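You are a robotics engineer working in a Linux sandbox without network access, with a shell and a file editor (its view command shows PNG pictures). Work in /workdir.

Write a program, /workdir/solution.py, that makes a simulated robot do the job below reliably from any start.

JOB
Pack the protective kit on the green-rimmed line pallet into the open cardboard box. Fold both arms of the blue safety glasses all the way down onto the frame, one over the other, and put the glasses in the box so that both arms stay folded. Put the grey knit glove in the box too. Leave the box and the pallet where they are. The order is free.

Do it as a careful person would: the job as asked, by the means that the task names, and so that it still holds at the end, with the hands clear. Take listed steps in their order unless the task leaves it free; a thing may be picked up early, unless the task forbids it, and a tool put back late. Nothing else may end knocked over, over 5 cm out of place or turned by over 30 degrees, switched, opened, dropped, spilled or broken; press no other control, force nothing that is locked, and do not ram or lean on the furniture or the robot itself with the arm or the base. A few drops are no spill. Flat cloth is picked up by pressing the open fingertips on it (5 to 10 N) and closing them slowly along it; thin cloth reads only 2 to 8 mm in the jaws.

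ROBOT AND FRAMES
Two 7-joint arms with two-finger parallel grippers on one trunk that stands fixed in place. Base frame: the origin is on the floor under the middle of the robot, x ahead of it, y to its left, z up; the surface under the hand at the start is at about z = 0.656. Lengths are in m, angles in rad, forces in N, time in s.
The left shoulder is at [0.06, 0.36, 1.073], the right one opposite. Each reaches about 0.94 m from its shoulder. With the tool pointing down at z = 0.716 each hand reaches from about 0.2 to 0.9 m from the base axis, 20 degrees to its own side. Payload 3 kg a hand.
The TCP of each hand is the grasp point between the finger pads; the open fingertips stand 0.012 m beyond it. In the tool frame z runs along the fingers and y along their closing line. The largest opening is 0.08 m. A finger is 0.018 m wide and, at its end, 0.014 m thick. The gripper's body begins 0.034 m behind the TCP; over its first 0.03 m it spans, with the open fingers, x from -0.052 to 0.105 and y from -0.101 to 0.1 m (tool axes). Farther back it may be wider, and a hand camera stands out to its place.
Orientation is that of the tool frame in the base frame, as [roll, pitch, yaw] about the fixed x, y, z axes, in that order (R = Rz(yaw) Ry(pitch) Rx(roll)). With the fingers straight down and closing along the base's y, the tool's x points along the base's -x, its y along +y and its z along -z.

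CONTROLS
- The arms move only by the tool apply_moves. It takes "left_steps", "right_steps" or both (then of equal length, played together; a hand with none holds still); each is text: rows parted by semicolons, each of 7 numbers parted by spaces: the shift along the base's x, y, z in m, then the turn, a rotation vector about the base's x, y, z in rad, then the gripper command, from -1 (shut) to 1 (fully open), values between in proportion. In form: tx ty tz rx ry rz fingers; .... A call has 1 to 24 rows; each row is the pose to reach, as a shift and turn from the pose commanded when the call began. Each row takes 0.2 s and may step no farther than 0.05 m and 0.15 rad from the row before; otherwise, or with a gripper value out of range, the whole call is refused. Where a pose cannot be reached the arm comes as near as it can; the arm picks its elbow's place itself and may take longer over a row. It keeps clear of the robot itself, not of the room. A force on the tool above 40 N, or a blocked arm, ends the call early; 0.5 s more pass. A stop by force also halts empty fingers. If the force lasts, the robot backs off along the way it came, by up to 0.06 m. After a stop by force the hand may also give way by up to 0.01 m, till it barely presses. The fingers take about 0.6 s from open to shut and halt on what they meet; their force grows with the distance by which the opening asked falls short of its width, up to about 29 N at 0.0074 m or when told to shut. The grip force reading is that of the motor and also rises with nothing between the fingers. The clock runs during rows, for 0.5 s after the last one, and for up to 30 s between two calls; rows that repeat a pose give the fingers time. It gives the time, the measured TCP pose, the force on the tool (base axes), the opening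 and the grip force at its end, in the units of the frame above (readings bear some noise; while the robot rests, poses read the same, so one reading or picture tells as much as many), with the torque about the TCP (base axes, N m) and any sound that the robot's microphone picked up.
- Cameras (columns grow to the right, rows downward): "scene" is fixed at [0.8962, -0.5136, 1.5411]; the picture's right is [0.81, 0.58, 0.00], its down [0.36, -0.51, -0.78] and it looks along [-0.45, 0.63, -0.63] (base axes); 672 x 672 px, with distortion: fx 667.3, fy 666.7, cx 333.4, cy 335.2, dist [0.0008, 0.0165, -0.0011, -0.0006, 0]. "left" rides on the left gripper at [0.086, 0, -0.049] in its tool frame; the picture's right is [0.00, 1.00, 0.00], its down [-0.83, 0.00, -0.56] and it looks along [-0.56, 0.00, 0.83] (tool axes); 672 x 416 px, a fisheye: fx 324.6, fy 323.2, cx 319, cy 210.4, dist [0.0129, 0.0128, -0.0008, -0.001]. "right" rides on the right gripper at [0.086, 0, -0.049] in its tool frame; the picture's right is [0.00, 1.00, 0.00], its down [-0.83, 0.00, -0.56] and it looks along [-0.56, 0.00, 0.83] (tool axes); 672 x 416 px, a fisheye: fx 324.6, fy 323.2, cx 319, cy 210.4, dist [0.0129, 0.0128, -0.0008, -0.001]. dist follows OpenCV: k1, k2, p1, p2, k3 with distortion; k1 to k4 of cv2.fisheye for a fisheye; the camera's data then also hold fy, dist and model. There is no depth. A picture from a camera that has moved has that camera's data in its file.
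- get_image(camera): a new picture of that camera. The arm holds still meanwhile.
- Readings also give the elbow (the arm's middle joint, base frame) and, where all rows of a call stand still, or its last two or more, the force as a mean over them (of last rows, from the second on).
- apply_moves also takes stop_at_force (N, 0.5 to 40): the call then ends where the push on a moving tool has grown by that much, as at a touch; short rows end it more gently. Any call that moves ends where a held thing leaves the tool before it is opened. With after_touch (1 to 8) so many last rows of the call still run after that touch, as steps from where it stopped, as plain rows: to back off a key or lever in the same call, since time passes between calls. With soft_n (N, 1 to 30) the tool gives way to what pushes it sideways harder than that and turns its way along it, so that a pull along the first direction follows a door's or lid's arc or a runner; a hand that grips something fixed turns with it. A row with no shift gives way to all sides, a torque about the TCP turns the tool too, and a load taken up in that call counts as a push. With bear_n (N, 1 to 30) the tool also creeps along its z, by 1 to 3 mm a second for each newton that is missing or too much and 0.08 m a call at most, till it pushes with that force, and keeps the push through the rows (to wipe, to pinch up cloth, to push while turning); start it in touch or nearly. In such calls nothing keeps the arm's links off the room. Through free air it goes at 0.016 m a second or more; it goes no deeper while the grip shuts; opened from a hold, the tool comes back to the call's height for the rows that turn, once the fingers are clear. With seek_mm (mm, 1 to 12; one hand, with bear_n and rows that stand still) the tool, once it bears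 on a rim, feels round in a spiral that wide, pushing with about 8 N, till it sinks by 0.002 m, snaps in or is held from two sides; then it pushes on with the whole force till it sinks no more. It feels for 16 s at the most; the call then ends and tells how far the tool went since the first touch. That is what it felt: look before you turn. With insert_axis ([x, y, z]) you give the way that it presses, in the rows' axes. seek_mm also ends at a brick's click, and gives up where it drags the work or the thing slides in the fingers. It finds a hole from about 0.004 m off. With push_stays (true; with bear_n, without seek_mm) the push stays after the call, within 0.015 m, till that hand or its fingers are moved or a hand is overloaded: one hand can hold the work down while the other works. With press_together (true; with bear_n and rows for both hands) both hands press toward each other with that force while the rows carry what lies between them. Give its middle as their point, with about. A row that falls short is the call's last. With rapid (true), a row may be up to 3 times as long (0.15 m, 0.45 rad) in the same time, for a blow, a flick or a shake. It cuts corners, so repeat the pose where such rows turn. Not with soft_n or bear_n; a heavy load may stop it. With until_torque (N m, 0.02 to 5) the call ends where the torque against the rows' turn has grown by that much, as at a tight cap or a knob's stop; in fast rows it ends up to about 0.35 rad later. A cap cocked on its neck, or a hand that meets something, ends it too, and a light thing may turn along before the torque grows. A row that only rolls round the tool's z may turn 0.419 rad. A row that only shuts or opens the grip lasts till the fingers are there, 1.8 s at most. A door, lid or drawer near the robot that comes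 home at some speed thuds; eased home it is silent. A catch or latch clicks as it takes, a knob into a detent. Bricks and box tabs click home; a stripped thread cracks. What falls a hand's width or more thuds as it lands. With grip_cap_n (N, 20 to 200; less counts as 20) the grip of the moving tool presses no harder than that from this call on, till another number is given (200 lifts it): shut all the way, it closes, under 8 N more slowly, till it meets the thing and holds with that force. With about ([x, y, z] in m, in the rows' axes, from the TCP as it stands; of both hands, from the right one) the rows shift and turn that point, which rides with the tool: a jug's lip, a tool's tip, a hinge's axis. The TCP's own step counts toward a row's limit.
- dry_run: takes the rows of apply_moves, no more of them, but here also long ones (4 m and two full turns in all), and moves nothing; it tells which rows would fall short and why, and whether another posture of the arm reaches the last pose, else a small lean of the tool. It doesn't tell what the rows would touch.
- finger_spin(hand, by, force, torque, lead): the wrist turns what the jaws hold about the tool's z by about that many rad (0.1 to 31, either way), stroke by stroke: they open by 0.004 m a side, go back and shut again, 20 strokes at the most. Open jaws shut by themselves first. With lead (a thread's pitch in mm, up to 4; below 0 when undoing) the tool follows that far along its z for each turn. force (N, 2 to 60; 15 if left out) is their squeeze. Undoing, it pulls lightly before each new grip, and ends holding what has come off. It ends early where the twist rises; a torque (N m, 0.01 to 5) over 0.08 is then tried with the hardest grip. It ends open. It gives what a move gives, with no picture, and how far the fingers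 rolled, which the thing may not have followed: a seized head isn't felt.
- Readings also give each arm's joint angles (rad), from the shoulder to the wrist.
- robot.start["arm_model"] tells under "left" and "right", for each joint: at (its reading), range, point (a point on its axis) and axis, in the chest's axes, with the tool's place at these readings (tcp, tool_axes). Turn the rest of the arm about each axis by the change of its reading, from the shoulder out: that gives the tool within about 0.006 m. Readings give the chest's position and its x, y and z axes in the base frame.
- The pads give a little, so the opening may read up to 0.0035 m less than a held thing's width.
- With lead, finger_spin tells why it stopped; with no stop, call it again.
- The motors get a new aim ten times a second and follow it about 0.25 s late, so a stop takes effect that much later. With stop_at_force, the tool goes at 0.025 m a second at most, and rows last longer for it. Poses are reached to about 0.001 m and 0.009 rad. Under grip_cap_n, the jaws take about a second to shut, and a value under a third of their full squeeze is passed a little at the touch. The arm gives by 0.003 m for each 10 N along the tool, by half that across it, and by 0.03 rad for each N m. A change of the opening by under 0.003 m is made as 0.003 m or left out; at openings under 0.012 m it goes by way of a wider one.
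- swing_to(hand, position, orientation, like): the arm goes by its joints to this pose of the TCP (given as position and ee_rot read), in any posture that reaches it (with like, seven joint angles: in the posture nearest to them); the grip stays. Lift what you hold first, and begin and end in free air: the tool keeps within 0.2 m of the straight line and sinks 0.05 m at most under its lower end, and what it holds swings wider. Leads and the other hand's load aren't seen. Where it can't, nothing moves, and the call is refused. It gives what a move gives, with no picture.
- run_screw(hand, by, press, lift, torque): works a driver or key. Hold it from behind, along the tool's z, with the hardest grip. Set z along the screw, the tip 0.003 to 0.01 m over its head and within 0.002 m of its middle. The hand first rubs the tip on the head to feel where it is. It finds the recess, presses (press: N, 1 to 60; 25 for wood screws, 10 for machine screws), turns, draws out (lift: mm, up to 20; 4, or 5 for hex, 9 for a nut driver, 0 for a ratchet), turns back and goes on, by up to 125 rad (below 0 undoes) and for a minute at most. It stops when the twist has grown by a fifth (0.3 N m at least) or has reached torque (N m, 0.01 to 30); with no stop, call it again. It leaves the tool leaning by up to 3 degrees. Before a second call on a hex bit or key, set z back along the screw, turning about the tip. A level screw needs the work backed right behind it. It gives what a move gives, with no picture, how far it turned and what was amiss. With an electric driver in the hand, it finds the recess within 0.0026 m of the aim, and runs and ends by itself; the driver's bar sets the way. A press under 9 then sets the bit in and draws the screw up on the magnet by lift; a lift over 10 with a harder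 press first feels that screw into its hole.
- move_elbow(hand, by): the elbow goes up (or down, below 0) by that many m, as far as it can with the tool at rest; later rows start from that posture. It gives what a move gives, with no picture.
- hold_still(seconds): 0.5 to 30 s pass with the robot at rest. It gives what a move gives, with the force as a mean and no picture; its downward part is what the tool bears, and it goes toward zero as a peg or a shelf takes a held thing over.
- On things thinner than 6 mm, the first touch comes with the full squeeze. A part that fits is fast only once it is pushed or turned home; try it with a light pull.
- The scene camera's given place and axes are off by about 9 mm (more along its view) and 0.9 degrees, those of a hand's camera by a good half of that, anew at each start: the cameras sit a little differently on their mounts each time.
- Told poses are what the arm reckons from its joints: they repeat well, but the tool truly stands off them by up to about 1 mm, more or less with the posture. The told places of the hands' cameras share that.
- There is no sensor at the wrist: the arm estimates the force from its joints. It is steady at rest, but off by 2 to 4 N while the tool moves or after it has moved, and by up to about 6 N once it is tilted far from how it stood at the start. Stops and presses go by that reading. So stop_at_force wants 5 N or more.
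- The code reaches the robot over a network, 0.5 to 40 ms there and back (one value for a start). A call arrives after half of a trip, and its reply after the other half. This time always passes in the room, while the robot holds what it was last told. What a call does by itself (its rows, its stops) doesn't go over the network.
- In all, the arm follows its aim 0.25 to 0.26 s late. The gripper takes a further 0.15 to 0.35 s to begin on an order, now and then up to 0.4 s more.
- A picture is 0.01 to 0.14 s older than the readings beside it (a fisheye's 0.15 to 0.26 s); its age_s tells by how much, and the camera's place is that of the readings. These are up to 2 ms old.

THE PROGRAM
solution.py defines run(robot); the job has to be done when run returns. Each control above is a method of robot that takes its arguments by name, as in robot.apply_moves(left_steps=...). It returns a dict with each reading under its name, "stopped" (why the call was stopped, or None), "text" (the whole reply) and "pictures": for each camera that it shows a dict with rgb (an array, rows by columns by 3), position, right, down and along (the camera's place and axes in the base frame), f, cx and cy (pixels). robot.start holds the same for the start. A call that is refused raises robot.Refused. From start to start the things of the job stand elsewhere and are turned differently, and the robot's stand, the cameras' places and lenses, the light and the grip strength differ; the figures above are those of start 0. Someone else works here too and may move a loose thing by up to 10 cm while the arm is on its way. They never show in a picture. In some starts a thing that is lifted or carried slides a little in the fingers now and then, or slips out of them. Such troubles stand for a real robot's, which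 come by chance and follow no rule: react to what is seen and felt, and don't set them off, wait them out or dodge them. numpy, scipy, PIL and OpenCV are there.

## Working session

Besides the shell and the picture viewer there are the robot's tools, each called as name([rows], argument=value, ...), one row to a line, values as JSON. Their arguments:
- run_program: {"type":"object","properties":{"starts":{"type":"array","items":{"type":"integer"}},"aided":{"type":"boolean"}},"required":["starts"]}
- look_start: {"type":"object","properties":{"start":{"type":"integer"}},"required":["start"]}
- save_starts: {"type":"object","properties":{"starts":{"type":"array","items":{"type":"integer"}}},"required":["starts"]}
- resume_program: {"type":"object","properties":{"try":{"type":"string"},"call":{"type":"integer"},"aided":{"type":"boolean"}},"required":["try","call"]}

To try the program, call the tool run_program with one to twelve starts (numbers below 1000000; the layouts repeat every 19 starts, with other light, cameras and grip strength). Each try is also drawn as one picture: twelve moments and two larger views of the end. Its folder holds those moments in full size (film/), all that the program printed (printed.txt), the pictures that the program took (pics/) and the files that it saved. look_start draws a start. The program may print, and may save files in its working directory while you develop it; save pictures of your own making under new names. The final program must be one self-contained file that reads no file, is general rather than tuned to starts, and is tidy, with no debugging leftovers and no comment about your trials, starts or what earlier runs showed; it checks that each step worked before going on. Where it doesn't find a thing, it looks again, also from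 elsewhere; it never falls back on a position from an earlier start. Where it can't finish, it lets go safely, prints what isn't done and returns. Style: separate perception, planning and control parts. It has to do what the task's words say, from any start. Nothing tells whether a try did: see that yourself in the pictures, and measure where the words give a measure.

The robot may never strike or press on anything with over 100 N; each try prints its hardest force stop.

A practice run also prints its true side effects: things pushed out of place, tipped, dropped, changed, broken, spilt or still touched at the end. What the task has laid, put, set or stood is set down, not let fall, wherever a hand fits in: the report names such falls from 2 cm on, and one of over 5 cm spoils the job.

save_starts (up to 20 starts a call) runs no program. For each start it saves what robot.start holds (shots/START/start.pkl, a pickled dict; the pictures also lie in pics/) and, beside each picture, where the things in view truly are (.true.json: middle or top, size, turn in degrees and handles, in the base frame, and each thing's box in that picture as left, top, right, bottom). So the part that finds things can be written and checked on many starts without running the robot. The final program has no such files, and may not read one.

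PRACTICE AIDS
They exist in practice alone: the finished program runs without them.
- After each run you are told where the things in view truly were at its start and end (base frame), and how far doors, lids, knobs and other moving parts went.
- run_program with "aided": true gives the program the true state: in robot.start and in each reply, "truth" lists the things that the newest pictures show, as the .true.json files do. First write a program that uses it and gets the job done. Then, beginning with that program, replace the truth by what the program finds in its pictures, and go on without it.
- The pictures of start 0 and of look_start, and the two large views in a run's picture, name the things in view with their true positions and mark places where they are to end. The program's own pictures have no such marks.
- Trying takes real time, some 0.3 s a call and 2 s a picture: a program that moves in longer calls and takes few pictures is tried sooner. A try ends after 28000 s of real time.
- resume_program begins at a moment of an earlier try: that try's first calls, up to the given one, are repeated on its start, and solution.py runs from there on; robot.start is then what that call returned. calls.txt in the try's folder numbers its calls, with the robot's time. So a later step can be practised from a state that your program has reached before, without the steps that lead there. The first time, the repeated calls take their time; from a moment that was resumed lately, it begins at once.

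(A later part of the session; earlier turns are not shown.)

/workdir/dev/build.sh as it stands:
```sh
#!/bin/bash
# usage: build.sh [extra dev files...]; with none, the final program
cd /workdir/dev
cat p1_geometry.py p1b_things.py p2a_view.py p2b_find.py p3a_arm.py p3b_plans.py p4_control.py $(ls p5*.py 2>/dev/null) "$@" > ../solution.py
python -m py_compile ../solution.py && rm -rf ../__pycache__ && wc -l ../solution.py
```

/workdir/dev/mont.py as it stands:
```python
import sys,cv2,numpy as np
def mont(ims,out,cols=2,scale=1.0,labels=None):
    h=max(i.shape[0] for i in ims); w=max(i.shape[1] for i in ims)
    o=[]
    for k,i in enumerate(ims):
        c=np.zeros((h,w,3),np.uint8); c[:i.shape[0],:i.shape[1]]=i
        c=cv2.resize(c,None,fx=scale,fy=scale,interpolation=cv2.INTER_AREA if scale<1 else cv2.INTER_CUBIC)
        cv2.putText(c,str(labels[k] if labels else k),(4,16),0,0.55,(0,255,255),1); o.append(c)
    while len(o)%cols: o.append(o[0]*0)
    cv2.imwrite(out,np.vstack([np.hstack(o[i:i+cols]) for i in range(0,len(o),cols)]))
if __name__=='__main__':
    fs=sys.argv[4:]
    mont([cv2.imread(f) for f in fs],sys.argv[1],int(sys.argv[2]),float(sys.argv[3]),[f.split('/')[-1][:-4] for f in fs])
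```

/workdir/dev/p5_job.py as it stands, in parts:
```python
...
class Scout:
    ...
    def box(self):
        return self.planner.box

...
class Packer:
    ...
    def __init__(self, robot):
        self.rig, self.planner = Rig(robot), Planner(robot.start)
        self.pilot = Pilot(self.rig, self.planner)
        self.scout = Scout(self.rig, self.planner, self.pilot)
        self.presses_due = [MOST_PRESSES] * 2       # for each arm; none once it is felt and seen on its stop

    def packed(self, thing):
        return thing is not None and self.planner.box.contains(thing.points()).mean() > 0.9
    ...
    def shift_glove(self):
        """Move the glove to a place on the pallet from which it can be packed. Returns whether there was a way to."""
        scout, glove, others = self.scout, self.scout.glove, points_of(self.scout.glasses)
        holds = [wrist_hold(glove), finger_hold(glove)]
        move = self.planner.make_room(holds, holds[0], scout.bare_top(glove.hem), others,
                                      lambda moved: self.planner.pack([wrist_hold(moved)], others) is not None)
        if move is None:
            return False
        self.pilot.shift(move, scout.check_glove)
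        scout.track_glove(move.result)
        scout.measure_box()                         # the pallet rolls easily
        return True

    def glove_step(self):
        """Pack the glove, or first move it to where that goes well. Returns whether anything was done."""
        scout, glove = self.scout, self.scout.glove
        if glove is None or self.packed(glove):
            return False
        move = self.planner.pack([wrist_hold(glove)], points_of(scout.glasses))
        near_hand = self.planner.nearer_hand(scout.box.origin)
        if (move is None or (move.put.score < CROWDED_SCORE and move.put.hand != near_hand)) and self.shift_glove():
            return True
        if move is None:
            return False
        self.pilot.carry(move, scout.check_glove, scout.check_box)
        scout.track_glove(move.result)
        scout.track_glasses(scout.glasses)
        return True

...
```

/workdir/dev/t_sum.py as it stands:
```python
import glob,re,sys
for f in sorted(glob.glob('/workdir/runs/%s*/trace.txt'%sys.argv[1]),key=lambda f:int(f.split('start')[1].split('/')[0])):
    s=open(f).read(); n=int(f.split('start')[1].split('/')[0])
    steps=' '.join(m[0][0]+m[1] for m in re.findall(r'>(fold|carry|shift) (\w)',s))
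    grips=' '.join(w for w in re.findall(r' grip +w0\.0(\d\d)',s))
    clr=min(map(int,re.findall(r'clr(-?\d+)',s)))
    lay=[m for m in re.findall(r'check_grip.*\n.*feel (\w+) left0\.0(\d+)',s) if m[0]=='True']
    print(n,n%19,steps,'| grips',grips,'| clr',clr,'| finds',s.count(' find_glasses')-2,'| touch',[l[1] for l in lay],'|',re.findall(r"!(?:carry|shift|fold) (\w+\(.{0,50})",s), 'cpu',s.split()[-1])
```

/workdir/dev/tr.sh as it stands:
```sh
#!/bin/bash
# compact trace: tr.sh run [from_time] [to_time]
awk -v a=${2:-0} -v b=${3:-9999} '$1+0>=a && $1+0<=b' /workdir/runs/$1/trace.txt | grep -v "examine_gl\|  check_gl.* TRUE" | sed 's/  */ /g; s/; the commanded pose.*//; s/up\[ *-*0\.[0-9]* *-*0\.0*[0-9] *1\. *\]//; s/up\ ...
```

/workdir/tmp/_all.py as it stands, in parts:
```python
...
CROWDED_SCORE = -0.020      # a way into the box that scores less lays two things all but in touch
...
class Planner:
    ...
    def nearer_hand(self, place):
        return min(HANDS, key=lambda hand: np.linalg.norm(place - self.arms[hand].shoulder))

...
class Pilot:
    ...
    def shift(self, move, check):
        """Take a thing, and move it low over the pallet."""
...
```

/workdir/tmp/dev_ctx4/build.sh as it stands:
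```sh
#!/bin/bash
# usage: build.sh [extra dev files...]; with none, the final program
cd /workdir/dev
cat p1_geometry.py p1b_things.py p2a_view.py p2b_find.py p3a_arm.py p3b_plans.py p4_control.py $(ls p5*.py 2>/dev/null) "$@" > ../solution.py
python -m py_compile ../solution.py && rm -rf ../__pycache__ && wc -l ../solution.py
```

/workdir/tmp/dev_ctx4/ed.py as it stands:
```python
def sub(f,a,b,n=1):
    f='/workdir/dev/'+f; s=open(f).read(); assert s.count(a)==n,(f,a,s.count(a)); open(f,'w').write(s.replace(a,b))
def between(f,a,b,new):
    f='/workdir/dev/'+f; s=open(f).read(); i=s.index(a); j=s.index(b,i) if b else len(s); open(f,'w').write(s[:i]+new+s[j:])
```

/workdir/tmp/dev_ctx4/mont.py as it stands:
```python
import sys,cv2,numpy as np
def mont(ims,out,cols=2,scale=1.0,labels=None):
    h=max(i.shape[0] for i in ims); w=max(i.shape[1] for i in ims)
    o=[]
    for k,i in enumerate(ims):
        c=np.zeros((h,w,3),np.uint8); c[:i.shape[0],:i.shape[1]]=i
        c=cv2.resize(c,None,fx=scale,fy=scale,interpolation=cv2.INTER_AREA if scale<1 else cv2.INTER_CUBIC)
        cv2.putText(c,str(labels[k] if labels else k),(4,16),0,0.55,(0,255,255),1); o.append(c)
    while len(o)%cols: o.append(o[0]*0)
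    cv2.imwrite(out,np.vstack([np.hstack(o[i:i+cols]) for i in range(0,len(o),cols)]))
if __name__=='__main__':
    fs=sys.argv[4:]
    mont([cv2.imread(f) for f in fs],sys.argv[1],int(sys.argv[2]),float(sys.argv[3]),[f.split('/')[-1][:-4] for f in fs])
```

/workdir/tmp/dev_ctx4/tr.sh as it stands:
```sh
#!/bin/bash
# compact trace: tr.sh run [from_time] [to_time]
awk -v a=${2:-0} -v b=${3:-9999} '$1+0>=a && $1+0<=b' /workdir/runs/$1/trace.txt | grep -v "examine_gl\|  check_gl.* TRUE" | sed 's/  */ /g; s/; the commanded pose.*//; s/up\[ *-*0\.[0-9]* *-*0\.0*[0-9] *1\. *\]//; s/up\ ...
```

```bash
cd /workdir && for r in 136 22 60; do dev/tr.sh 037_start$r 100 400 | grep -v "check_grip\|feel" ; echo; done; python dev/mont.py /tmp/m.png 2 0.8 $(for r in 136 60; do ls runs/037_start$r/pics/*.png | tail -2; done)
```

```text
113.3 #69 track_glasses off0mm/-1d G[ 0.536 -0.106 0.72 ] y-8  f[86.9 87.2] TRUE [0.536, -0.105, 0.74] y-9.0 tilt0 f[88.0, 88.0] pic14
113.3 #69 >fold r[[ 0.544 -0.085 1.035] s17]
144.3 #86 track_glasses off1mm/-0d G[ 0.535 -0.106 0.72 ] y-9  f[86.7 87.1] TRUE [0.536, -0.105, 0.74] y-9.0 tilt0 f[88.0, 88.0] pic17
144.3 #86 >carry l[[ 0.484 -0.098 0.737] s9]l[[0.774 0.117 0.744] s-17] at[-0.052 0. 0.017] turn-137
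181.1 #98 grip w0.0378 z0.7377
211.0 #111 track_glasses off3mm/3d G[0.728 0.089 0.726] y-142  f[87.9 86.9] TRUE [0.729, 0.088, 0.746] y-143.0 tilt0 f[88.0, 88.0] pic21
211.0 #111 >carry l[[ 0.691 -0.176 0.735] s-2]l[[0.823 0.16 0.755] s-90] at[0.04 0. 0.014] turn-63
232.4 #122 grip w0.0141 z0.7355
238.9 #126 grip w0.0077 z0.7356
275.8 #141 track_glove off3mm/0d V[0.831 0.196 0.726] y-100 t1 mid[0.821 0.112 0.726] TRUE [0.823, 0.106, 0.76] pic25
280.2 #145 track_glasses off6mm/6d G[0.723 0.085 0.727] y-136  f[89. 87.8] TRUE [0.723, 0.085, 0.747] y-139.0 tilt5 f[88.0, 88.0] pic26
282.5 #146 END cpu 38

118.8 #69 track_glasses off1mm/-1d G[ 0.536 -0.105 0.72 ] y-11  f[87.6 87.1] TRUE [0.535, -0.105, 0.74] y-11.0 tilt0 f[88.0, 88.0] pic14
118.8 #69 >carry l[[ 0.485 -0.095 0.737] s10]l[[0.774 0.116 0.744] s-17] at[-0.052 -0. 0.017] turn-136
150.0 #81 grip w0.0379 z0.7372
180.6 #94 track_glasses off2mm/2d G[0.73 0.088 0.726] y-144  f[87.5 87. ] TRUE [0.731, 0.088, 0.746] y-144.0 tilt0 f[88.0, 88.0] pic18
192.1 #103 bare_top TRUE [0.738, -0.203, 0.733] pic20
192.1 #103 >shift r[[ 0.691 -0.175 0.735] s20]r[[ 0.481 -0.175 0.749] s97] at[0.04 0. 0.014] turn0
217.6 #114 grip w0.0073 z0.7341
235.2 #123 track_glove off1mm/-0d V[ 0.45 -0.151 0.72 ] y-39 t1 mid[ 0.519 -0.2 0.72 ] TRUE [0.527, -0.203, 0.733] pic23
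242.4 #128 measure_box True B[0.798 0.141 0.72 ] y4.0 TRUE [0.798, 0.142, 0.726] y-176.0
242.4 #128 >carry l[[ 0.481 -0.176 0.735] s20]l[[0.82 0.171 0.755] s-11] at[0.04 0. 0.014] turn-3
265.1 #139 grip w0.0144 z0.7344
270.9 #143 grip w0.0073 z0.7348
300.2 #157 track_glove off2mm/1d V[0.788 0.198 0.726] y-40 t1 mid[0.856 0.147 0.726] TRUE [0.865, 0.14, 0.739] pic28
304.4 #161 track_glasses off11mm/0d G[0.723 0.079 0.726] y-144  f[88. 87.6] TRUE [0.723, 0.079, 0.746] y-144.0 tilt0 f[88.0, 88.0] pic29
306.8 #162 END cpu 44

131.0 #69 track_glasses off0mm/-0d G[ 0.535 -0.105 0.72 ] y-9  f[87.1 86.7] TRUE [0.535, -0.105, 0.74] y-10.0 tilt0 f[88.0, 88.0] pic14
131.0 #69 >fold r[[ 0.544 -0.084 1.035] s17]
162.7 #86 track_glasses off0mm/0d G[ 0.535 -0.105 0.72 ] y-9  f[87.4 87. ] TRUE [0.535, -0.105, 0.74] y-9.0 tilt0 f[88.0, 88.0] pic17
162.7 #86 >carry l[[ 0.484 -0.097 0.737] s10]l[[0.772 0.116 0.744] s-15] at[-0.052 0. 0.017] turn-138
202.8 #98 grip w0.0378 z0.7373
233.8 #111 track_glasses off4mm/2d G[0.725 0.088 0.726] y-144  f[89.2 86.8] TRUE [0.728, 0.088, 0.746] y-144.0 tilt0 f[88.0, 88.0] pic21
233.8 #111 >carry l[[ 0.692 -0.176 0.735] s-1]l[[0.822 0.158 0.754] s-82] at[ 0.04 -0. 0.014] turn-64
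255.6 #122 grip w0.0168 z0.7358
261.5 #126 grip w0.0072 z0.7350
299.0 #141 track_glove off5mm/0d V[0.832 0.192 0.726] y-101 t1 mid[0.82 0.108 0.726] TRUE [0.823, 0.104, 0.764] pic25
303.1 #145 track_glasses off6mm/-0d G[0.719 0.085 0.726] y-144  f[88.3 87.2] TRUE [0.721, 0.086, 0.746] y-143.0 tilt0 f[88.0, 88.0] pic26
305.6 #146 END cpu 54
```

View /tmp/m.png

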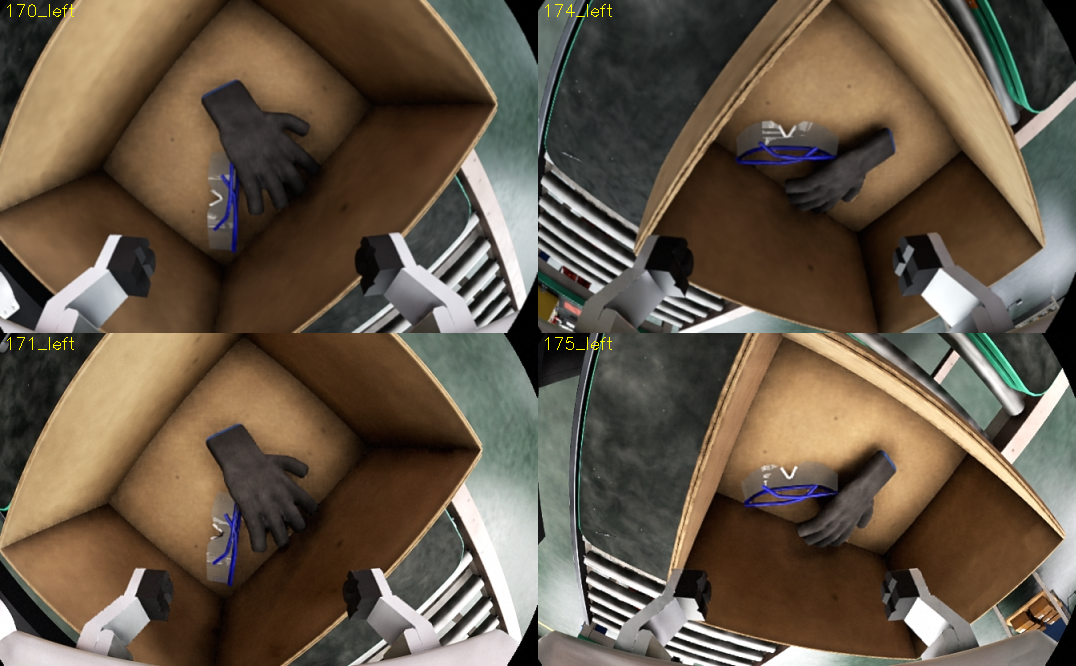

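```bash
cd /workdir/dev && python - <<'E'
from ed import *
sub('p5_job.py','''        near_hand = self.planner.nearer_hand(scout.box.origin)
        if (move is None or (move.put.score < CROWDED_SCORE and move.put.hand != near_hand)) and self.shift_glove():
''','''        if (move is None or (move.put.score < CROWDED_SCORE and not self.glove_shifted)) and self.shift_glove():
''')
sub('p5_job.py','''        self.pilot.shift(move, scout.check_glove)
''','''        self.pilot.shift(move, scout.check_glove)
        self.glove_shifted = True
''')
sub('p5_job.py','''none once it is felt and seen on its stop
''','''none once it is felt and seen on its stop
        self.glove_shifted = False
''')
E
cd .. && dev/build.sh x_log.py x_trace.py
```

```text
1976 ../solution.py
```

run_program(starts=[136,60,98], aided=true)

```text
start 136: the program ran to its end; ended at 323 s after 175 calls; force stops 0; side effects: none; picture: runs/038_start136/film.png
truly, at the start (base frame, m): glasses left arm middle [0.467, -0.077, 0.82], turned to 0.0 degrees (shut 0.0, open 88.0); glasses right arm middle [0.608, -0.105, 0.82], turned to 0.0 degrees (shut 0.0, open 88.0); safety glasses middle [0.534, -0.105, 0.74], turned -14.0 degrees; open carton top [0.798, 0.142, 0.726], turned -176.0 degrees; knit glove middle [0.738, -0.203, 0.733]; open cardboard box middle [0.796, 0.145, 0.84], turned -176.0 degrees
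truly, at the end (base frame, m): glasses left arm middle [0.732, 0.076, 0.769], turned to 88.0 degrees (shut 0.0, open 88.0); glasses right arm middle [0.717, 0.054, 0.769], turned to 88.0 degrees (shut 0.0, open 88.0); safety glasses middle [0.716, 0.077, 0.746], turned -143.0 degrees; open carton top [0.798, 0.142, 0.726], turned -176.0 degrees; knit glove middle [0.853, 0.119, 0.739]; open cardboard box middle [0.796, 0.145, 0.84], turned -176.0 degrees; second core drill carriage lock middle [0.604, 0.808, 1.094], turned to 0.0 degrees (shut 0.0, open 180.0)
truly, parts that move: glasses left arm turns from 0 (shut) to 88 (open) degrees: 0 at the start, 0 to 88 on the way, 88 at the end; glasses right arm turns from 0 (shut) to 88 (open) degrees: 0 at the start, 0 to 88 on the way, 88 at the end; second core drill carriage lock turns from 0 (shut) to 180 (open) degrees: 0 at the start, 0 to 0 on the way, 0 at the end; first pallet turntable turns from 0 (shut) to 360 (open) degrees: 0 at the start, 0 to 0 on the way, -0 at the end; conveyor roller turns from 0 (shut) to 360 (open) degrees: 0 at the start, 0 to 0 on the way, -0 at the end; conveyor roller turns from 0 (shut) to 360 (open) degrees: 0 at the start, -0.1 to 0 on the way, -0.1 at the end; conveyor roller turns from 0 (shut) to 360 (open) degrees: 0 at the start, -0.1 to 0 on the way, -0.1 at the end; conveyor roller turns from 0 (shut) to 360 (open) degrees: 0 at the start, -0.1 to 0 on the way, -0.1 at the end
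The glasses are folded and packed, and so is the glove.

start 60: the program ran to its end; ended at 356 s after 183 calls; force stops 0; side effects: none; picture: runs/038_start60/film.png
truly, at the start (base frame, m): glasses left arm middle [0.467, -0.077, 0.82], turned to 0.0 degrees (shut 0.0, open 88.0); glasses right arm middle [0.608, -0.105, 0.82], turned to 0.0 degrees (shut 0.0, open 88.0); safety glasses middle [0.534, -0.105, 0.74], turned -14.0 degrees; open carton top [0.798, 0.142, 0.726], turned -176.0 degrees; knit glove middle [0.738, -0.203, 0.733]; open cardboard box middle [0.796, 0.145, 0.84], turned -176.0 degrees
truly, at the end (base frame, m): glasses left arm middle [0.735, 0.077, 0.769], turned to 88.0 degrees (shut 0.0, open 88.0); glasses right arm middle [0.719, 0.055, 0.769], turned to 88.0 degrees (shut 0.0, open 88.0); safety glasses middle [0.718, 0.079, 0.746], turned -145.0 degrees; open carton top [0.798, 0.142, 0.726], turned -176.0 degrees; knit glove middle [0.864, 0.139, 0.739]; open cardboard box middle [0.796, 0.145, 0.84], turned -176.0 degrees; second core drill carriage lock middle [0.604, 0.808, 1.094], turned to 0.0 degrees (shut 0.0, open 180.0)
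truly, parts that move: glasses left arm turns from 0 (shut) to 88 (open) degrees: 0 at the start, 0 to 88 on the way, 88 at the end; glasses right arm turns from 0 (shut) to 88 (open) degrees: 0 at the start, 0 to 88 on the way, 88 at the end; second core drill carriage lock turns from 0 (shut) to 180 (open) degrees: 0 at the start, 0 to 0 on the way, 0 at the end; first pallet turntable turns from 0 (shut) to 360 (open) degrees: 0 at the start, 0 to 0 on the way, 0 at the end; conveyor roller turns from 0 (shut) to 360 (open) degrees: 0 at the start, 0 to 0 on the way, -0 at the end; conveyor roller turns from 0 (shut) to 360 (open) degrees: 0 at the start, -0.1 to 0 on the way, -0.1 at the end; conveyor roller turns from 0 (shut) to 360 (open) degrees: 0 at the start, -0.1 to 0 on the way, -0.1 at the end; conveyor roller turns from 0 (shut) to 360 (open) degrees: 0 at the start, -0.1 to 0 on the way, -0.1 at the end
The glasses are folded and packed, and so is the glove.

start 98: the program ran to its end; ended at 457 s after 243 calls; force stops 0; side effects: none; picture: runs/038_start98/film.png
truly, at the start (base frame, m): glasses left arm middle [0.467, -0.077, 0.82], turned to 0.0 degrees (shut 0.0, open 88.0); glasses right arm middle [0.608, -0.105, 0.82], turned to 0.0 degrees (shut 0.0, open 88.0); safety glasses middle [0.534, -0.105, 0.74], turned -14.0 degrees; open carton top [0.798, 0.142, 0.726], turned -176.0 degrees; knit glove middle [0.738, -0.203, 0.733]; open cardboard box middle [0.796, 0.145, 0.84], turned -176.0 degrees
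truly, at the end (base frame, m): glasses left arm middle [0.73, 0.079, 0.769], turned to 88.0 degrees (shut 0.0, open 88.0); glasses right arm middle [0.714, 0.058, 0.769], turned to 88.0 degrees (shut 0.0, open 88.0); safety glasses middle [0.713, 0.082, 0.746], turned -145.0 degrees; open carton top [0.798, 0.142, 0.726], turned -176.0 degrees; knit glove middle [0.852, 0.121, 0.739]; open cardboard box middle [0.796, 0.145, 0.84], turned -176.0 degrees
truly, parts that move: glasses left arm turns from 0 (shut) to 88 (open) degrees: 0 at the start, 0 to 88 on the way, 88 at the end; glasses right arm turns from 0 (shut) to 88 (open) degrees: 0 at the start, 0 to 88 on the way, 88 at the end; first pallet turntable turns from 0 (shut) to 360 (open) degrees: 0 at the start, 0 to 0 on the way, -0 at the end; conveyor roller turns from 0 (shut) to 360 (open) degrees: 0 at the start, 0 to 0 on the way, 0 at the end; conveyor roller turns from 0 (shut) to 360 (open) degrees: 0 at the start, 0 to 0 on the way, 0 at the end; conveyor roller turns from 0 (shut) to 360 (open) degrees: 0 at the start, 0 to 0 on the way, 0 at the end; conveyor roller turns from 0 (shut) to 360 (open) degrees: 0 at the start, 0 to 0 on the way, 0 at the end; conveyor roller turns from 0 (shut) to 360 (open) degrees: 0 at the start, 0 to 0 on the way, 0 at the end
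Looking again: the left hand stopped in row 6 (left hand): the held thing left the tool.
The glasses are folded and packed, and so is the glove.
```

```bash
cd /workdir && python dev/t_sum.py 038 | cut -c1-200; python dev/t_slips.py | tail -3; dev/build.sh && cp solution.py final_v3.py.txt
```

```text
60 3 fr fr fr cl sr cl | grips 37 17 07 17 07 | clr 11 | finds 0 | touch [] | [] cpu 58
98 3 fr fr fr cl fr fr cl sr cl | grips 37 37 12 06 06 | clr 11 | finds 0 | touch [] | ["Setback('the left hand stopped in row 6 (left hand): the h"] cpu 73
136 3 fr fr fr cl sr cl | grips 38 07 06 | clr 11 | finds 0 | touch [] | [] cpu 44
028_start39/ glass [-0.052  0.     0.017] t  stopped in row 7 (lef toward grip 18 across 7  y59.0 tilt0 f[88.0, 88.0] pic18
038_start98/ glass [-0.052 -0.     0.017] t  stopped in row 6 (lef toward grip 15 across 2  y-8.0 tilt0 f[88.0, 88.0] pic21
109
1888 ../solution.py
```

run_program(starts=[143,144,145,146,147,148,149,150,151,152])

```text
start 143: the program ran to its end; ended at 229 s after 126 calls; force stops 0; side effects: none; picture: runs/039_start143/film.png
truly, at the start (base frame, m): glasses left arm middle [0.52, -0.118, 0.82], turned to 0.0 degrees (shut 0.0, open 88.0); glasses right arm middle [0.517, -0.262, 0.82], turned to 0.0 degrees (shut 0.0, open 88.0); safety glasses middle [0.504, -0.189, 0.74], turned -94.0 degrees; open carton top [0.648, 0.109, 0.726], turned -7.0 degrees; knit glove middle [0.688, -0.203, 0.733]; open cardboard box middle [0.65, 0.106, 0.84], turned -7.0 degrees
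truly, at the end (base frame, m): glasses left arm middle [0.568, 0.071, 0.769], turned to 88.0 degrees (shut 0.0, open 88.0); glasses right arm middle [0.578, 0.096, 0.769], turned to 88.0 degrees (shut 0.0, open 88.0); safety glasses middle [0.585, 0.074, 0.746], turned 52.0 degrees; open carton top [0.648, 0.109, 0.726], turned -7.0 degrees; knit glove middle [0.702, 0.072, 0.739]; open cardboard box middle [0.65, 0.106, 0.84], turned -7.0 degrees
truly, parts that move: glasses left arm turns from 0 (shut) to 88 (open) degrees: 0 at the start, 0 to 88 on the way, 88 at the end; glasses right arm turns from 0 (shut) to 88 (open) degrees: 0 at the start, 0 to 88 on the way, 88 at the end; first pallet turntable turns from 0 (shut) to 360 (open) degrees: 0 at the start, 0 to 0 on the way, 0 at the end; conveyor roller turns from 0 (shut) to 360 (open) degrees: 0 at the start, 0 to 0 on the way, 0 at the end; conveyor roller turns from 0 (shut) to 360 (open) degrees: 0 at the start, 0 to 0 on the way, 0 at the end; conveyor roller turns from 0 (shut) to 360 (open) degrees: 0 at the start, 0 to 0 on the way, 0 at the end; conveyor roller turns from 0 (shut) to 360 (open) degrees: 0 at the start, 0 to 0 on the way, 0 at the end; conveyor roller turns from 0 (shut) to 360 (open) degrees: 0 at the start, 0 to 0 on the way, 0 at the end
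The glasses are folded and packed, and so is the glove.

start 144: the program ran to its end; ended at 268 s after 157 calls; force stops 0; side effects: none; picture: runs/039_start144/film.png
truly, at the start (base frame, m): glasses left arm middle [0.282, -0.023, 0.82], turned to 0.0 degrees (shut 0.0, open 88.0); glasses right arm middle [0.426, -0.025, 0.82], turned to 0.0 degrees (shut 0.0, open 88.0); safety glasses middle [0.353, -0.039, 0.74], turned -4.0 degrees; open carton top [0.561, 0.163, 0.726], turned -178.0 degrees; knit glove middle [0.688, -0.153, 0.733]; open cardboard box middle [0.559, 0.166, 0.84], turned -178.0 degrees
truly, at the end (base frame, m): glasses left arm middle [0.464, 0.143, 0.769], turned to 88.0 degrees (shut 0.0, open 88.0); glasses right arm middle [0.481, 0.162, 0.769], turned to 88.0 degrees (shut 0.0, open 88.0); safety glasses middle [0.481, 0.139, 0.746], turned 31.0 degrees; open carton top [0.561, 0.163, 0.726], turned -178.0 degrees; knit glove middle [0.623, 0.14, 0.739]; open cardboard box middle [0.559, 0.166, 0.84], turned -178.0 degrees; second core drill carriage lock middle [0.554, 0.858, 1.094], turned to 0.0 degrees (shut 0.0, open 180.0)
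truly, parts that move: glasses left arm turns from 0 (shut) to 88 (open) degrees: 0 at the start, 0 to 88 on the way, 88 at the end; glasses right arm turns from 0 (shut) to 88 (open) degrees: 0 at the start, 0 to 88 on the way, 88 at the end; first pallet turntable turns from 0 (shut) to 360 (open) degrees: 0 at the start, 0 to 0 on the way, 0 at the end; conveyor roller turns from 0 (shut) to 360 (open) degrees: 0 at the start, 0 to 0 on the way, 0 at the end; conveyor roller turns from 0 (shut) to 360 (open) degrees: 0 at the start, 0 to 0 on the way, 0 at the end; conveyor roller turns from 0 (shut) to 360 (open) degrees: 0 at the start, 0 to 0 on the way, 0 at the end; conveyor roller turns from 0 (shut) to 360 (open) degrees: 0 at the start, 0 to 0 on the way, 0 at the end; second core drill carriage lock turns from 0 (shut) to 180 (open) degrees: 0 at the start, 0 to 0 on the way, 0 at the end
The glasses are folded and packed, and so is the glove.

start 145: the program ran to its end; ended at 263 s after 151 calls; force stops 0; side effects: none; picture: runs/039_start145/film.png
truly, at the start (base frame, m): glasses left arm middle [0.425, 0.04, 0.82], turned to 0.0 degrees (shut 0.0, open 88.0); glasses right arm middle [0.552, -0.028, 0.82], turned to 0.0 degrees (shut 0.0, open 88.0); safety glasses middle [0.481, -0.007, 0.74], turned -31.0 degrees; open carton top [0.557, 0.245, 0.726], turned -178.0 degrees; knit glove middle [0.688, -0.103, 0.733]; open cardboard box middle [0.555, 0.248, 0.84], turned -178.0 degrees
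truly, at the end (base frame, m): glasses left arm middle [0.484, 0.193, 0.769], turned to 88.0 degrees (shut 0.0, open 88.0); glasses right arm middle [0.489, 0.219, 0.769], turned to 88.0 degrees (shut 0.0, open 88.0); safety glasses middle [0.5, 0.198, 0.746], turned 61.0 degrees; open carton top [0.557, 0.245, 0.726], turned -177.0 degrees; knit glove middle [0.618, 0.238, 0.739]; open cardboard box middle [0.555, 0.248, 0.84], turned -177.0 degrees
truly, parts that move: glasses left arm turns from 0 (shut) to 88 (open) degrees: 0 at the start, 0 to 88 on the way, 88 at the end; glasses right arm turns from 0 (shut) to 88 (open) degrees: 0 at the start, 0 to 88 on the way, 88 at the end; first pallet turntable turns from 0 (shut) to 360 (open) degrees: 0 at the start, 0 to 0 on the way, 0 at the end; conveyor roller turns from 0 (shut) to 360 (open) degrees: 0 at the start, 0 to 0 on the way, 0 at the end; conveyor roller turns from 0 (shut) to 360 (open) degrees: 0 at the start, 0 to 0 on the way, 0 at the end; conveyor roller turns from 0 (shut) to 360 (open) degrees: 0 at the start, 0 to 0 on the way, 0 at the end; conveyor roller turns from 0 (shut) to 360 (open) degrees: 0 at the start, 0 to 0 on the way, 0 at the end; conveyor roller turns from 0 (shut) to 360 (open) degrees: 0 at the start, 0 to 0 on the way, 0 at the end
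The glasses are folded and packed, and so is the glove.

start 146: the program ran to its end; ended at 234 s after 134 calls; force stops 0; side effects: none; picture: runs/039_start146/film.png
truly, at the start (base frame, m): glasses left arm middle [0.459, -0.26, 0.82], turned to 0.0 degrees (shut 0.0, open 88.0); glasses right arm middle [0.507, -0.124, 0.82], turned to 0.0 degrees (shut 0.0, open 88.0); safety glasses middle [0.497, -0.198, 0.74], turned 67.0 degrees; open carton top [0.663, 0.19, 0.726], turned -155.0 degrees; knit glove middle [0.688, -0.153, 0.733]; open cardboard box middle [0.66, 0.192, 0.84], turned -155.0 degrees
truly, at the end (base frame, m): glasses left arm middle [0.757, 0.262, 0.769], turned to 88.0 degrees (shut 0.0, open 88.0); glasses right arm middle [0.762, 0.236, 0.769], turned to 88.0 degrees (shut 0.0, open 88.0); safety glasses middle [0.744, 0.251, 0.746], turned -97.0 degrees; open carton top [0.663, 0.19, 0.726], turned -155.0 degrees; knit glove middle [0.641, 0.155, 0.739]; open cardboard box middle [0.66, 0.192, 0.84], turned -155.0 degrees
truly, parts that move: glasses left arm turns from 0 (shut) to 88 (open) degrees: 0 at the start, 0 to 88 on the way, 88 at the end; glasses right arm turns from 0 (shut) to 88 (open) degrees: 0 at the start, 0 to 88 on the way, 88 at the end; first pallet turntable turns from 0 (shut) to 360 (open) degrees: 0 at the start, 0 to 0 on the way, 0 at the end; conveyor roller turns from 0 (shut) to 360 (open) degrees: 0 at the start, 0 to 0 on the way, 0 at the end; conveyor roller turns from 0 (shut) to 360 (open) degrees: 0 at the start, 0 to 0 on the way, 0 at the end; conveyor roller turns from 0 (shut) to 360 (open) degrees: 0 at the start, 0 to 0 on the way, 0 at the end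; conveyor roller turns from 0 (shut) to 360 (open) degrees: 0 at the start, 0 to 0 on the way, 0 at the end; conveyor roller turns from 0 (shut) to 360 (open) degrees: 0 at the start, 0 to 0 on the way, 0 at the end
The glasses are folded and packed, and so is the glove.

start 147: the program ran to its end; ended at 228 s after 124 calls; force stops 0; side effects: none; picture: runs/039_start147/film.png
truly, at the start (base frame, m): glasses left arm middle [0.567, -0.255, 0.82], turned to 0.0 degrees (shut 0.0, open 88.0); glasses right arm middle [0.424, -0.269, 0.82], turned to 0.0 degrees (shut 0.0, open 88.0); safety glasses middle [0.495, -0.247, 0.74], turned -177.0 degrees; open carton top [0.482, 0.121, 0.726], turned -168.0 degrees; knit glove middle [0.688, -0.203, 0.733]; open cardboard box middle [0.479, 0.123, 0.84], turned -168.0 degrees
truly, at the end (base frame, m): glasses left arm middle [0.416, 0.099, 0.769], turned to 88.0 degrees (shut 0.0, open 88.0); glasses right arm middle [0.394, 0.085, 0.769], turned to 88.0 degrees (shut 0.0, open 88.0); safety glasses middle [0.401, 0.107, 0.746], turned -166.0 degrees; open carton top [0.482, 0.121, 0.726], turned -168.0 degrees; knit glove middle [0.566, 0.134, 0.739]; open cardboard box middle [0.479, 0.123, 0.84], turned -168.0 degrees
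truly, parts that move: glasses left arm turns from 0 (shut) to 88 (open) degrees: 0 at the start, 0 to 88 on the way, 88 at the end; glasses right arm turns from 0 (shut) to 88 (open) degrees: 0 at the start, 0 to 88 on the way, 88 at the end; first pallet turntable turns from 0 (shut) to 360 (open) degrees: 0 at the start, 0 to 0 on the way, -0 at the end; conveyor roller turns from 0 (shut) to 360 (open) degrees: 0 at the start, 0 to 0.2 on the way, 0.2 at the end; conveyor roller turns from 0 (shut) to 360 (open) degrees: 0 at the start, 0 to 0.2 on the way, 0.2 at the end; conveyor roller turns from 0 (shut) to 360 (open) degrees: 0 at the start, 0 to 0.2 on the way, 0.2 at the end; conveyor roller turns from 0 (shut) to 360 (open) degrees: 0 at the start, 0 to 0 on the way, 0 at the end; conveyor roller turns from 0 (shut) to 360 (open) degrees: 0 at the start, 0 to 0.2 on the way, 0.2 at the end
The glasses are folded and packed, and so is the glove.

start 148: the program ran to its end; ended at 215 s after 126 calls; force stops 0; side effects: none; picture: runs/039_start148/film.png
truly, at the start (base frame, m): glasses left arm middle [0.428, -0.044, 0.82], turned to 0.0 degrees (shut 0.0, open 88.0); glasses right arm middle [0.359, 0.081, 0.82], turned to 0.0 degrees (shut 0.0, open 88.0); safety glasses middle [0.407, 0.025, 0.74], turned 116.0 degrees; open carton top [0.724, 0.112, 0.726], turned -163.0 degrees; knit glove middle [0.738, -0.203, 0.733]; open cardboard box middle [0.721, 0.114, 0.84], turned -163.0 degrees
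truly, at the end (base frame, m): glasses left arm middle [0.803, 0.149, 0.769], turned to 88.0 degrees (shut 0.0, open 88.0); glasses right arm middle [0.801, 0.176, 0.769], turned to 88.0 degrees (shut 0.0, open 88.0); safety glasses middle [0.817, 0.159, 0.746], turned 77.0 degrees; open carton top [0.724, 0.112, 0.726], turned -163.0 degrees; knit glove middle [0.698, 0.077, 0.739]; open cardboard box middle [0.721, 0.114, 0.84], turned -163.0 degrees; second core drill carriage lock middle [0.604, 0.808, 1.094], turned to 0.0 degrees (shut 0.0, open 180.0)
truly, parts that move: glasses left arm turns from 0 (shut) to 88 (open) degrees: 0 at the start, 0 to 88 on the way, 88 at the end; glasses right arm turns from 0 (shut) to 88 (open) degrees: 0 at the start, 0 to 88 on the way, 88 at the end; second core drill carriage lock turns from 0 (shut) to 180 (open) degrees: 0 at the start, 0 to 0 on the way, 0 at the end; first pallet turntable turns from 0 (shut) to 360 (open) degrees: 0 at the start, 0 to 0 on the way, -0 at the end; conveyor roller turns from 0 (shut) to 360 (open) degrees: 0 at the start, 0 to 0.1 on the way, 0.1 at the end; conveyor roller turns from 0 (shut) to 360 (open) degrees: 0 at the start, 0 to 0.1 on the way, 0.1 at the end; conveyor roller turns from 0 (shut) to 360 (open) degrees: 0 at the start, 0 to 0.1 on the way, 0.1 at the end; conveyor roller turns from 0 (shut) to 360 (open) degrees: 0 at the start, 0 to 0 on the way, 0 at the end
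The glasses are folded and packed, and so is the glove.

start 149: the program ran to its end; ended at 239 s after 127 calls; force stops 0; side effects: none; picture: runs/039_start149/film.png
truly, at the start (base frame, m): glasses left arm middle [0.382, -0.093, 0.82], turned to 0.0 degrees (shut 0.0, open 88.0); glasses right arm middle [0.521, -0.054, 0.82], turned to 0.0 degrees (shut 0.0, open 88.0); safety glasses middle [0.455, -0.088, 0.74], turned 13.0 degrees; open carton top [0.507, 0.285, 0.726], turned -1.0 degrees; knit glove middle [0.688, -0.103, 0.733]; open cardboard box middle [0.509, 0.282, 0.84], turned -1.0 degrees
truly, at the end (base frame, m): glasses left arm middle [0.44, 0.255, 0.769], turned to 88.0 degrees (shut 0.0, open 88.0); glasses right arm middle [0.434, 0.229, 0.769], turned to 88.0 degrees (shut 0.0, open 88.0); safety glasses middle [0.423, 0.25, 0.746], turned -120.0 degrees; open carton top [0.507, 0.285, 0.726], turned -1.0 degrees; knit glove middle [0.547, 0.276, 0.739]; open cardboard box middle [0.509, 0.282, 0.84], turned -1.0 degrees
truly, parts that move: glasses left arm turns from 0 (shut) to 88 (open) degrees: 0 at the start, 0 to 88 on the way, 88 at the end; glasses right arm turns from 0 (shut) to 88 (open) degrees: 0 at the start, 0 to 88 on the way, 88 at the end; first pallet turntable turns from 0 (shut) to 360 (open) degrees: 0 at the start, 0 to 0 on the way, 0 at the end; conveyor roller turns from 0 (shut) to 360 (open) degrees: 0 at the start, 0 to 0 on the way, 0 at the end; conveyor roller turns from 0 (shut) to 360 (open) degrees: 0 at the start, 0 to 0 on the way, 0 at the end; conveyor roller turns from 0 (shut) to 360 (open) degrees: 0 at the start, 0 to 0 on the way, 0 at the end; conveyor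 roller turns from 0 (shut) to 360 (open) degrees: 0 at the start, 0 to 0 on the way, 0 at the end; conveyor roller turns from 0 (shut) to 360 (open) degrees: 0 at the start, 0 to 0 on the way, 0 at the end
The glasses are folded and packed, and so is the glove.

start 150: the program ran to its end; ended at 269 s after 156 calls; force stops 0; side effects: none; picture: runs/039_start150/film.png
truly, at the start (base frame, m): glasses left arm middle [0.324, -0.058, 0.82], turned to 0.0 degrees (shut 0.0, open 88.0); glasses right arm middle [0.467, -0.04, 0.82], turned to 0.0 degrees (shut 0.0, open 88.0); safety glasses middle [0.396, -0.064, 0.74], turned 4.0 degrees; open carton top [0.661, 0.185, 0.726], turned -177.0 degrees; knit glove middle [0.688, -0.153, 0.733]; open cardboard box middle [0.659, 0.188, 0.84], turned -177.0 degrees
truly, at the end (base frame, m): glasses left arm middle [0.599, 0.138, 0.769], turned to 88.0 degrees (shut 0.0, open 88.0); glasses right arm middle [0.583, 0.117, 0.769], turned to 88.0 degrees (shut 0.0, open 88.0); safety glasses middle [0.582, 0.14, 0.746], turned -145.0 degrees; open carton top [0.661, 0.185, 0.726], turned -177.0 degrees; knit glove middle [0.723, 0.157, 0.739]; open cardboard box middle [0.659, 0.188, 0.84], turned -177.0 degrees
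truly, parts that move: glasses left arm turns from 0 (shut) to 88 (open) degrees: 0 at the start, 0 to 88 on the way, 88 at the end; glasses right arm turns from 0 (shut) to 88 (open) degrees: 0 at the start, 0 to 88 on the way, 88 at the end; first pallet turntable turns from 0 (shut) to 360 (open) degrees: 0 at the start, 0 to 0 on the way, 0 at the end; conveyor roller turns from 0 (shut) to 360 (open) degrees: 0 at the start, 0 to 0 on the way, 0 at the end; conveyor roller turns from 0 (shut) to 360 (open) degrees: 0 at the start, 0 to 0 on the way, 0 at the end; conveyor roller turns from 0 (shut) to 360 (open) degrees: 0 at the start, 0 to 0 on the way, 0 at the end; conveyor roller turns from 0 (shut) to 360 (open) degrees: 0 at the start, 0 to 0 on the way, 0 at the end; conveyor roller turns from 0 (shut) to 360 (open) degrees: 0 at the start, 0 to 0 on the way, 0 at the end
The glasses are folded and packed, and so is the glove.

start 151: the program ran to its end; ended at 285 s after 158 calls; force stops 0; side effects: none; picture: runs/039_start151/film.png
truly, at the start (base frame, m): glasses left arm middle [0.468, -0.085, 0.82], turned to 0.0 degrees (shut 0.0, open 88.0); glasses right arm middle [0.342, -0.016, 0.82], turned to 0.0 degrees (shut 0.0, open 88.0); safety glasses middle [0.413, -0.038, 0.74], turned 148.0 degrees; open carton top [0.741, 0.155, 0.726], turned 100.0 degrees; knit glove middle [0.688, -0.203, 0.733]; open cardboard box middle [0.743, 0.158, 0.84], turned 100.0 degrees
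truly, at the end (base frame, m): glasses left arm middle [0.71, 0.238, 0.769], turned to 88.0 degrees (shut 0.0, open 88.0); glasses right arm middle [0.684, 0.238, 0.769], turned to 88.0 degrees (shut 0.0, open 88.0); safety glasses middle [0.702, 0.252, 0.746], turned 162.0 degrees; open carton top [0.741, 0.155, 0.726], turned 100.0 degrees; knit glove middle [0.724, 0.087, 0.739]; open cardboard box middle [0.743, 0.158, 0.84], turned 100.0 degrees; second core drill carriage lock middle [0.554, 0.808, 1.094], turned to 0.0 degrees (shut 0.0, open 180.0); second core drill switch middle [0.682, 0.813, 1.236], turned to -25.0 degrees (shut -25.0, open 25.0)
truly, parts that move: glasses left arm turns from 0 (shut) to 88 (open) degrees: 0 at the start, 0 to 88 on the way, 88 at the end; glasses right arm turns from 0 (shut) to 88 (open) degrees: 0 at the start, 0 to 88 on the way, 88 at the end; second core drill carriage lock turns from 0 (shut) to 180 (open) degrees: 0 at the start, 0 to 0 on the way, 0 at the end; first pallet turntable turns from 0 (shut) to 360 (open) degrees: 0 at the start, 0 to 0 on the way, -0 at the end; conveyor roller turns from 0 (shut) to 360 (open) degrees: 0 at the start, 0 to 0.1 on the way, 0.1 at the end; conveyor roller turns from 0 (shut) to 360 (open) degrees: 0 at the start, 0 to 0.1 on the way, 0.1 at the end; conveyor roller turns from 0 (shut) to 360 (open) degrees: 0 at the start, 0 to 0.1 on the way, 0.1 at the end; conveyor roller turns from 0 (shut) to 360 (open) degrees: 0 at the start, 0 to 0.1 on the way, 0.1 at the end
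The glasses are folded and packed, and so is the glove.

start 152: the program ran to its end; ended at 221 s after 123 calls; force stops 0; side effects: none; picture: runs/039_start152/film.png
truly, at the start (base frame, m): glasses left arm middle [0.454, -0.209, 0.82], turned to 0.0 degrees (shut 0.0, open 88.0); glasses right arm middle [0.487, -0.069, 0.82], turned to 0.0 degrees (shut 0.0, open 88.0); safety glasses middle [0.485, -0.143, 0.74], turned 73.0 degrees; open carton top [0.538, 0.222, 0.726], turned 91.0 degrees; knit glove middle [0.688, -0.103, 0.733]; open cardboard box middle [0.541, 0.224, 0.84], turned 91.0 degrees
truly, at the end (base frame, m): glasses left arm middle [0.505, 0.126, 0.769], turned to 88.0 degrees (shut 0.0, open 88.0); glasses right arm middle [0.523, 0.145, 0.769], turned to 88.0 degrees (shut 0.0, open 88.0); safety glasses middle [0.521, 0.122, 0.746], turned 28.0 degrees; open carton top [0.538, 0.222, 0.726], turned 91.0 degrees; knit glove middle [0.552, 0.287, 0.739]; open cardboard box middle [0.541, 0.224, 0.84], turned 91.0 degrees
truly, parts that move: glasses left arm turns from 0 (shut) to 88 (open) degrees: 0 at the start, 0 to 88 on the way, 88 at the end; glasses right arm turns from 0 (shut) to 88 (open) degrees: 0 at the start, 0 to 88 on the way, 88 at the end; first pallet turntable turns from 0 (shut) to 360 (open) degrees: 0 at the start, 0 to 0 on the way, 0 at the end; conveyor roller turns from 0 (shut) to 360 (open) degrees: 0 at the start, 0 to 0 on the way, 0 at the end; conveyor roller turns from 0 (shut) to 360 (open) degrees: 0 at the start, 0 to 0.1 on the way, 0.1 at the end; conveyor roller turns from 0 (shut) to 360 (open) degrees: 0 at the start, 0 to 0.1 on the way, 0 at the end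; conveyor roller turns from 0 (shut) to 360 (open) degrees: 0 at the start, 0 to 0 on the way, 0 at the end; conveyor roller turns from 0 (shut) to 360 (open) degrees: 0 at the start, 0 to 0 on the way, 0 at the end
The glasses are folded and packed, and so is the glove.
```

```bash
cd /workdir && cmp solution.py final_v3.py.txt && echo same && wc -l solution.py && ls runs | tail -12 && grep -n -i -E "truth|open\(|imwrite|pickle|\.save|start [0-9]|trial" solution.py | head
```

```text
same
1888 solution.py
038_start60
038_start98
039_start143
039_start144
039_start145
039_start146
039_start147
039_start148
039_start149
039_start150
039_start151
039_start152
```

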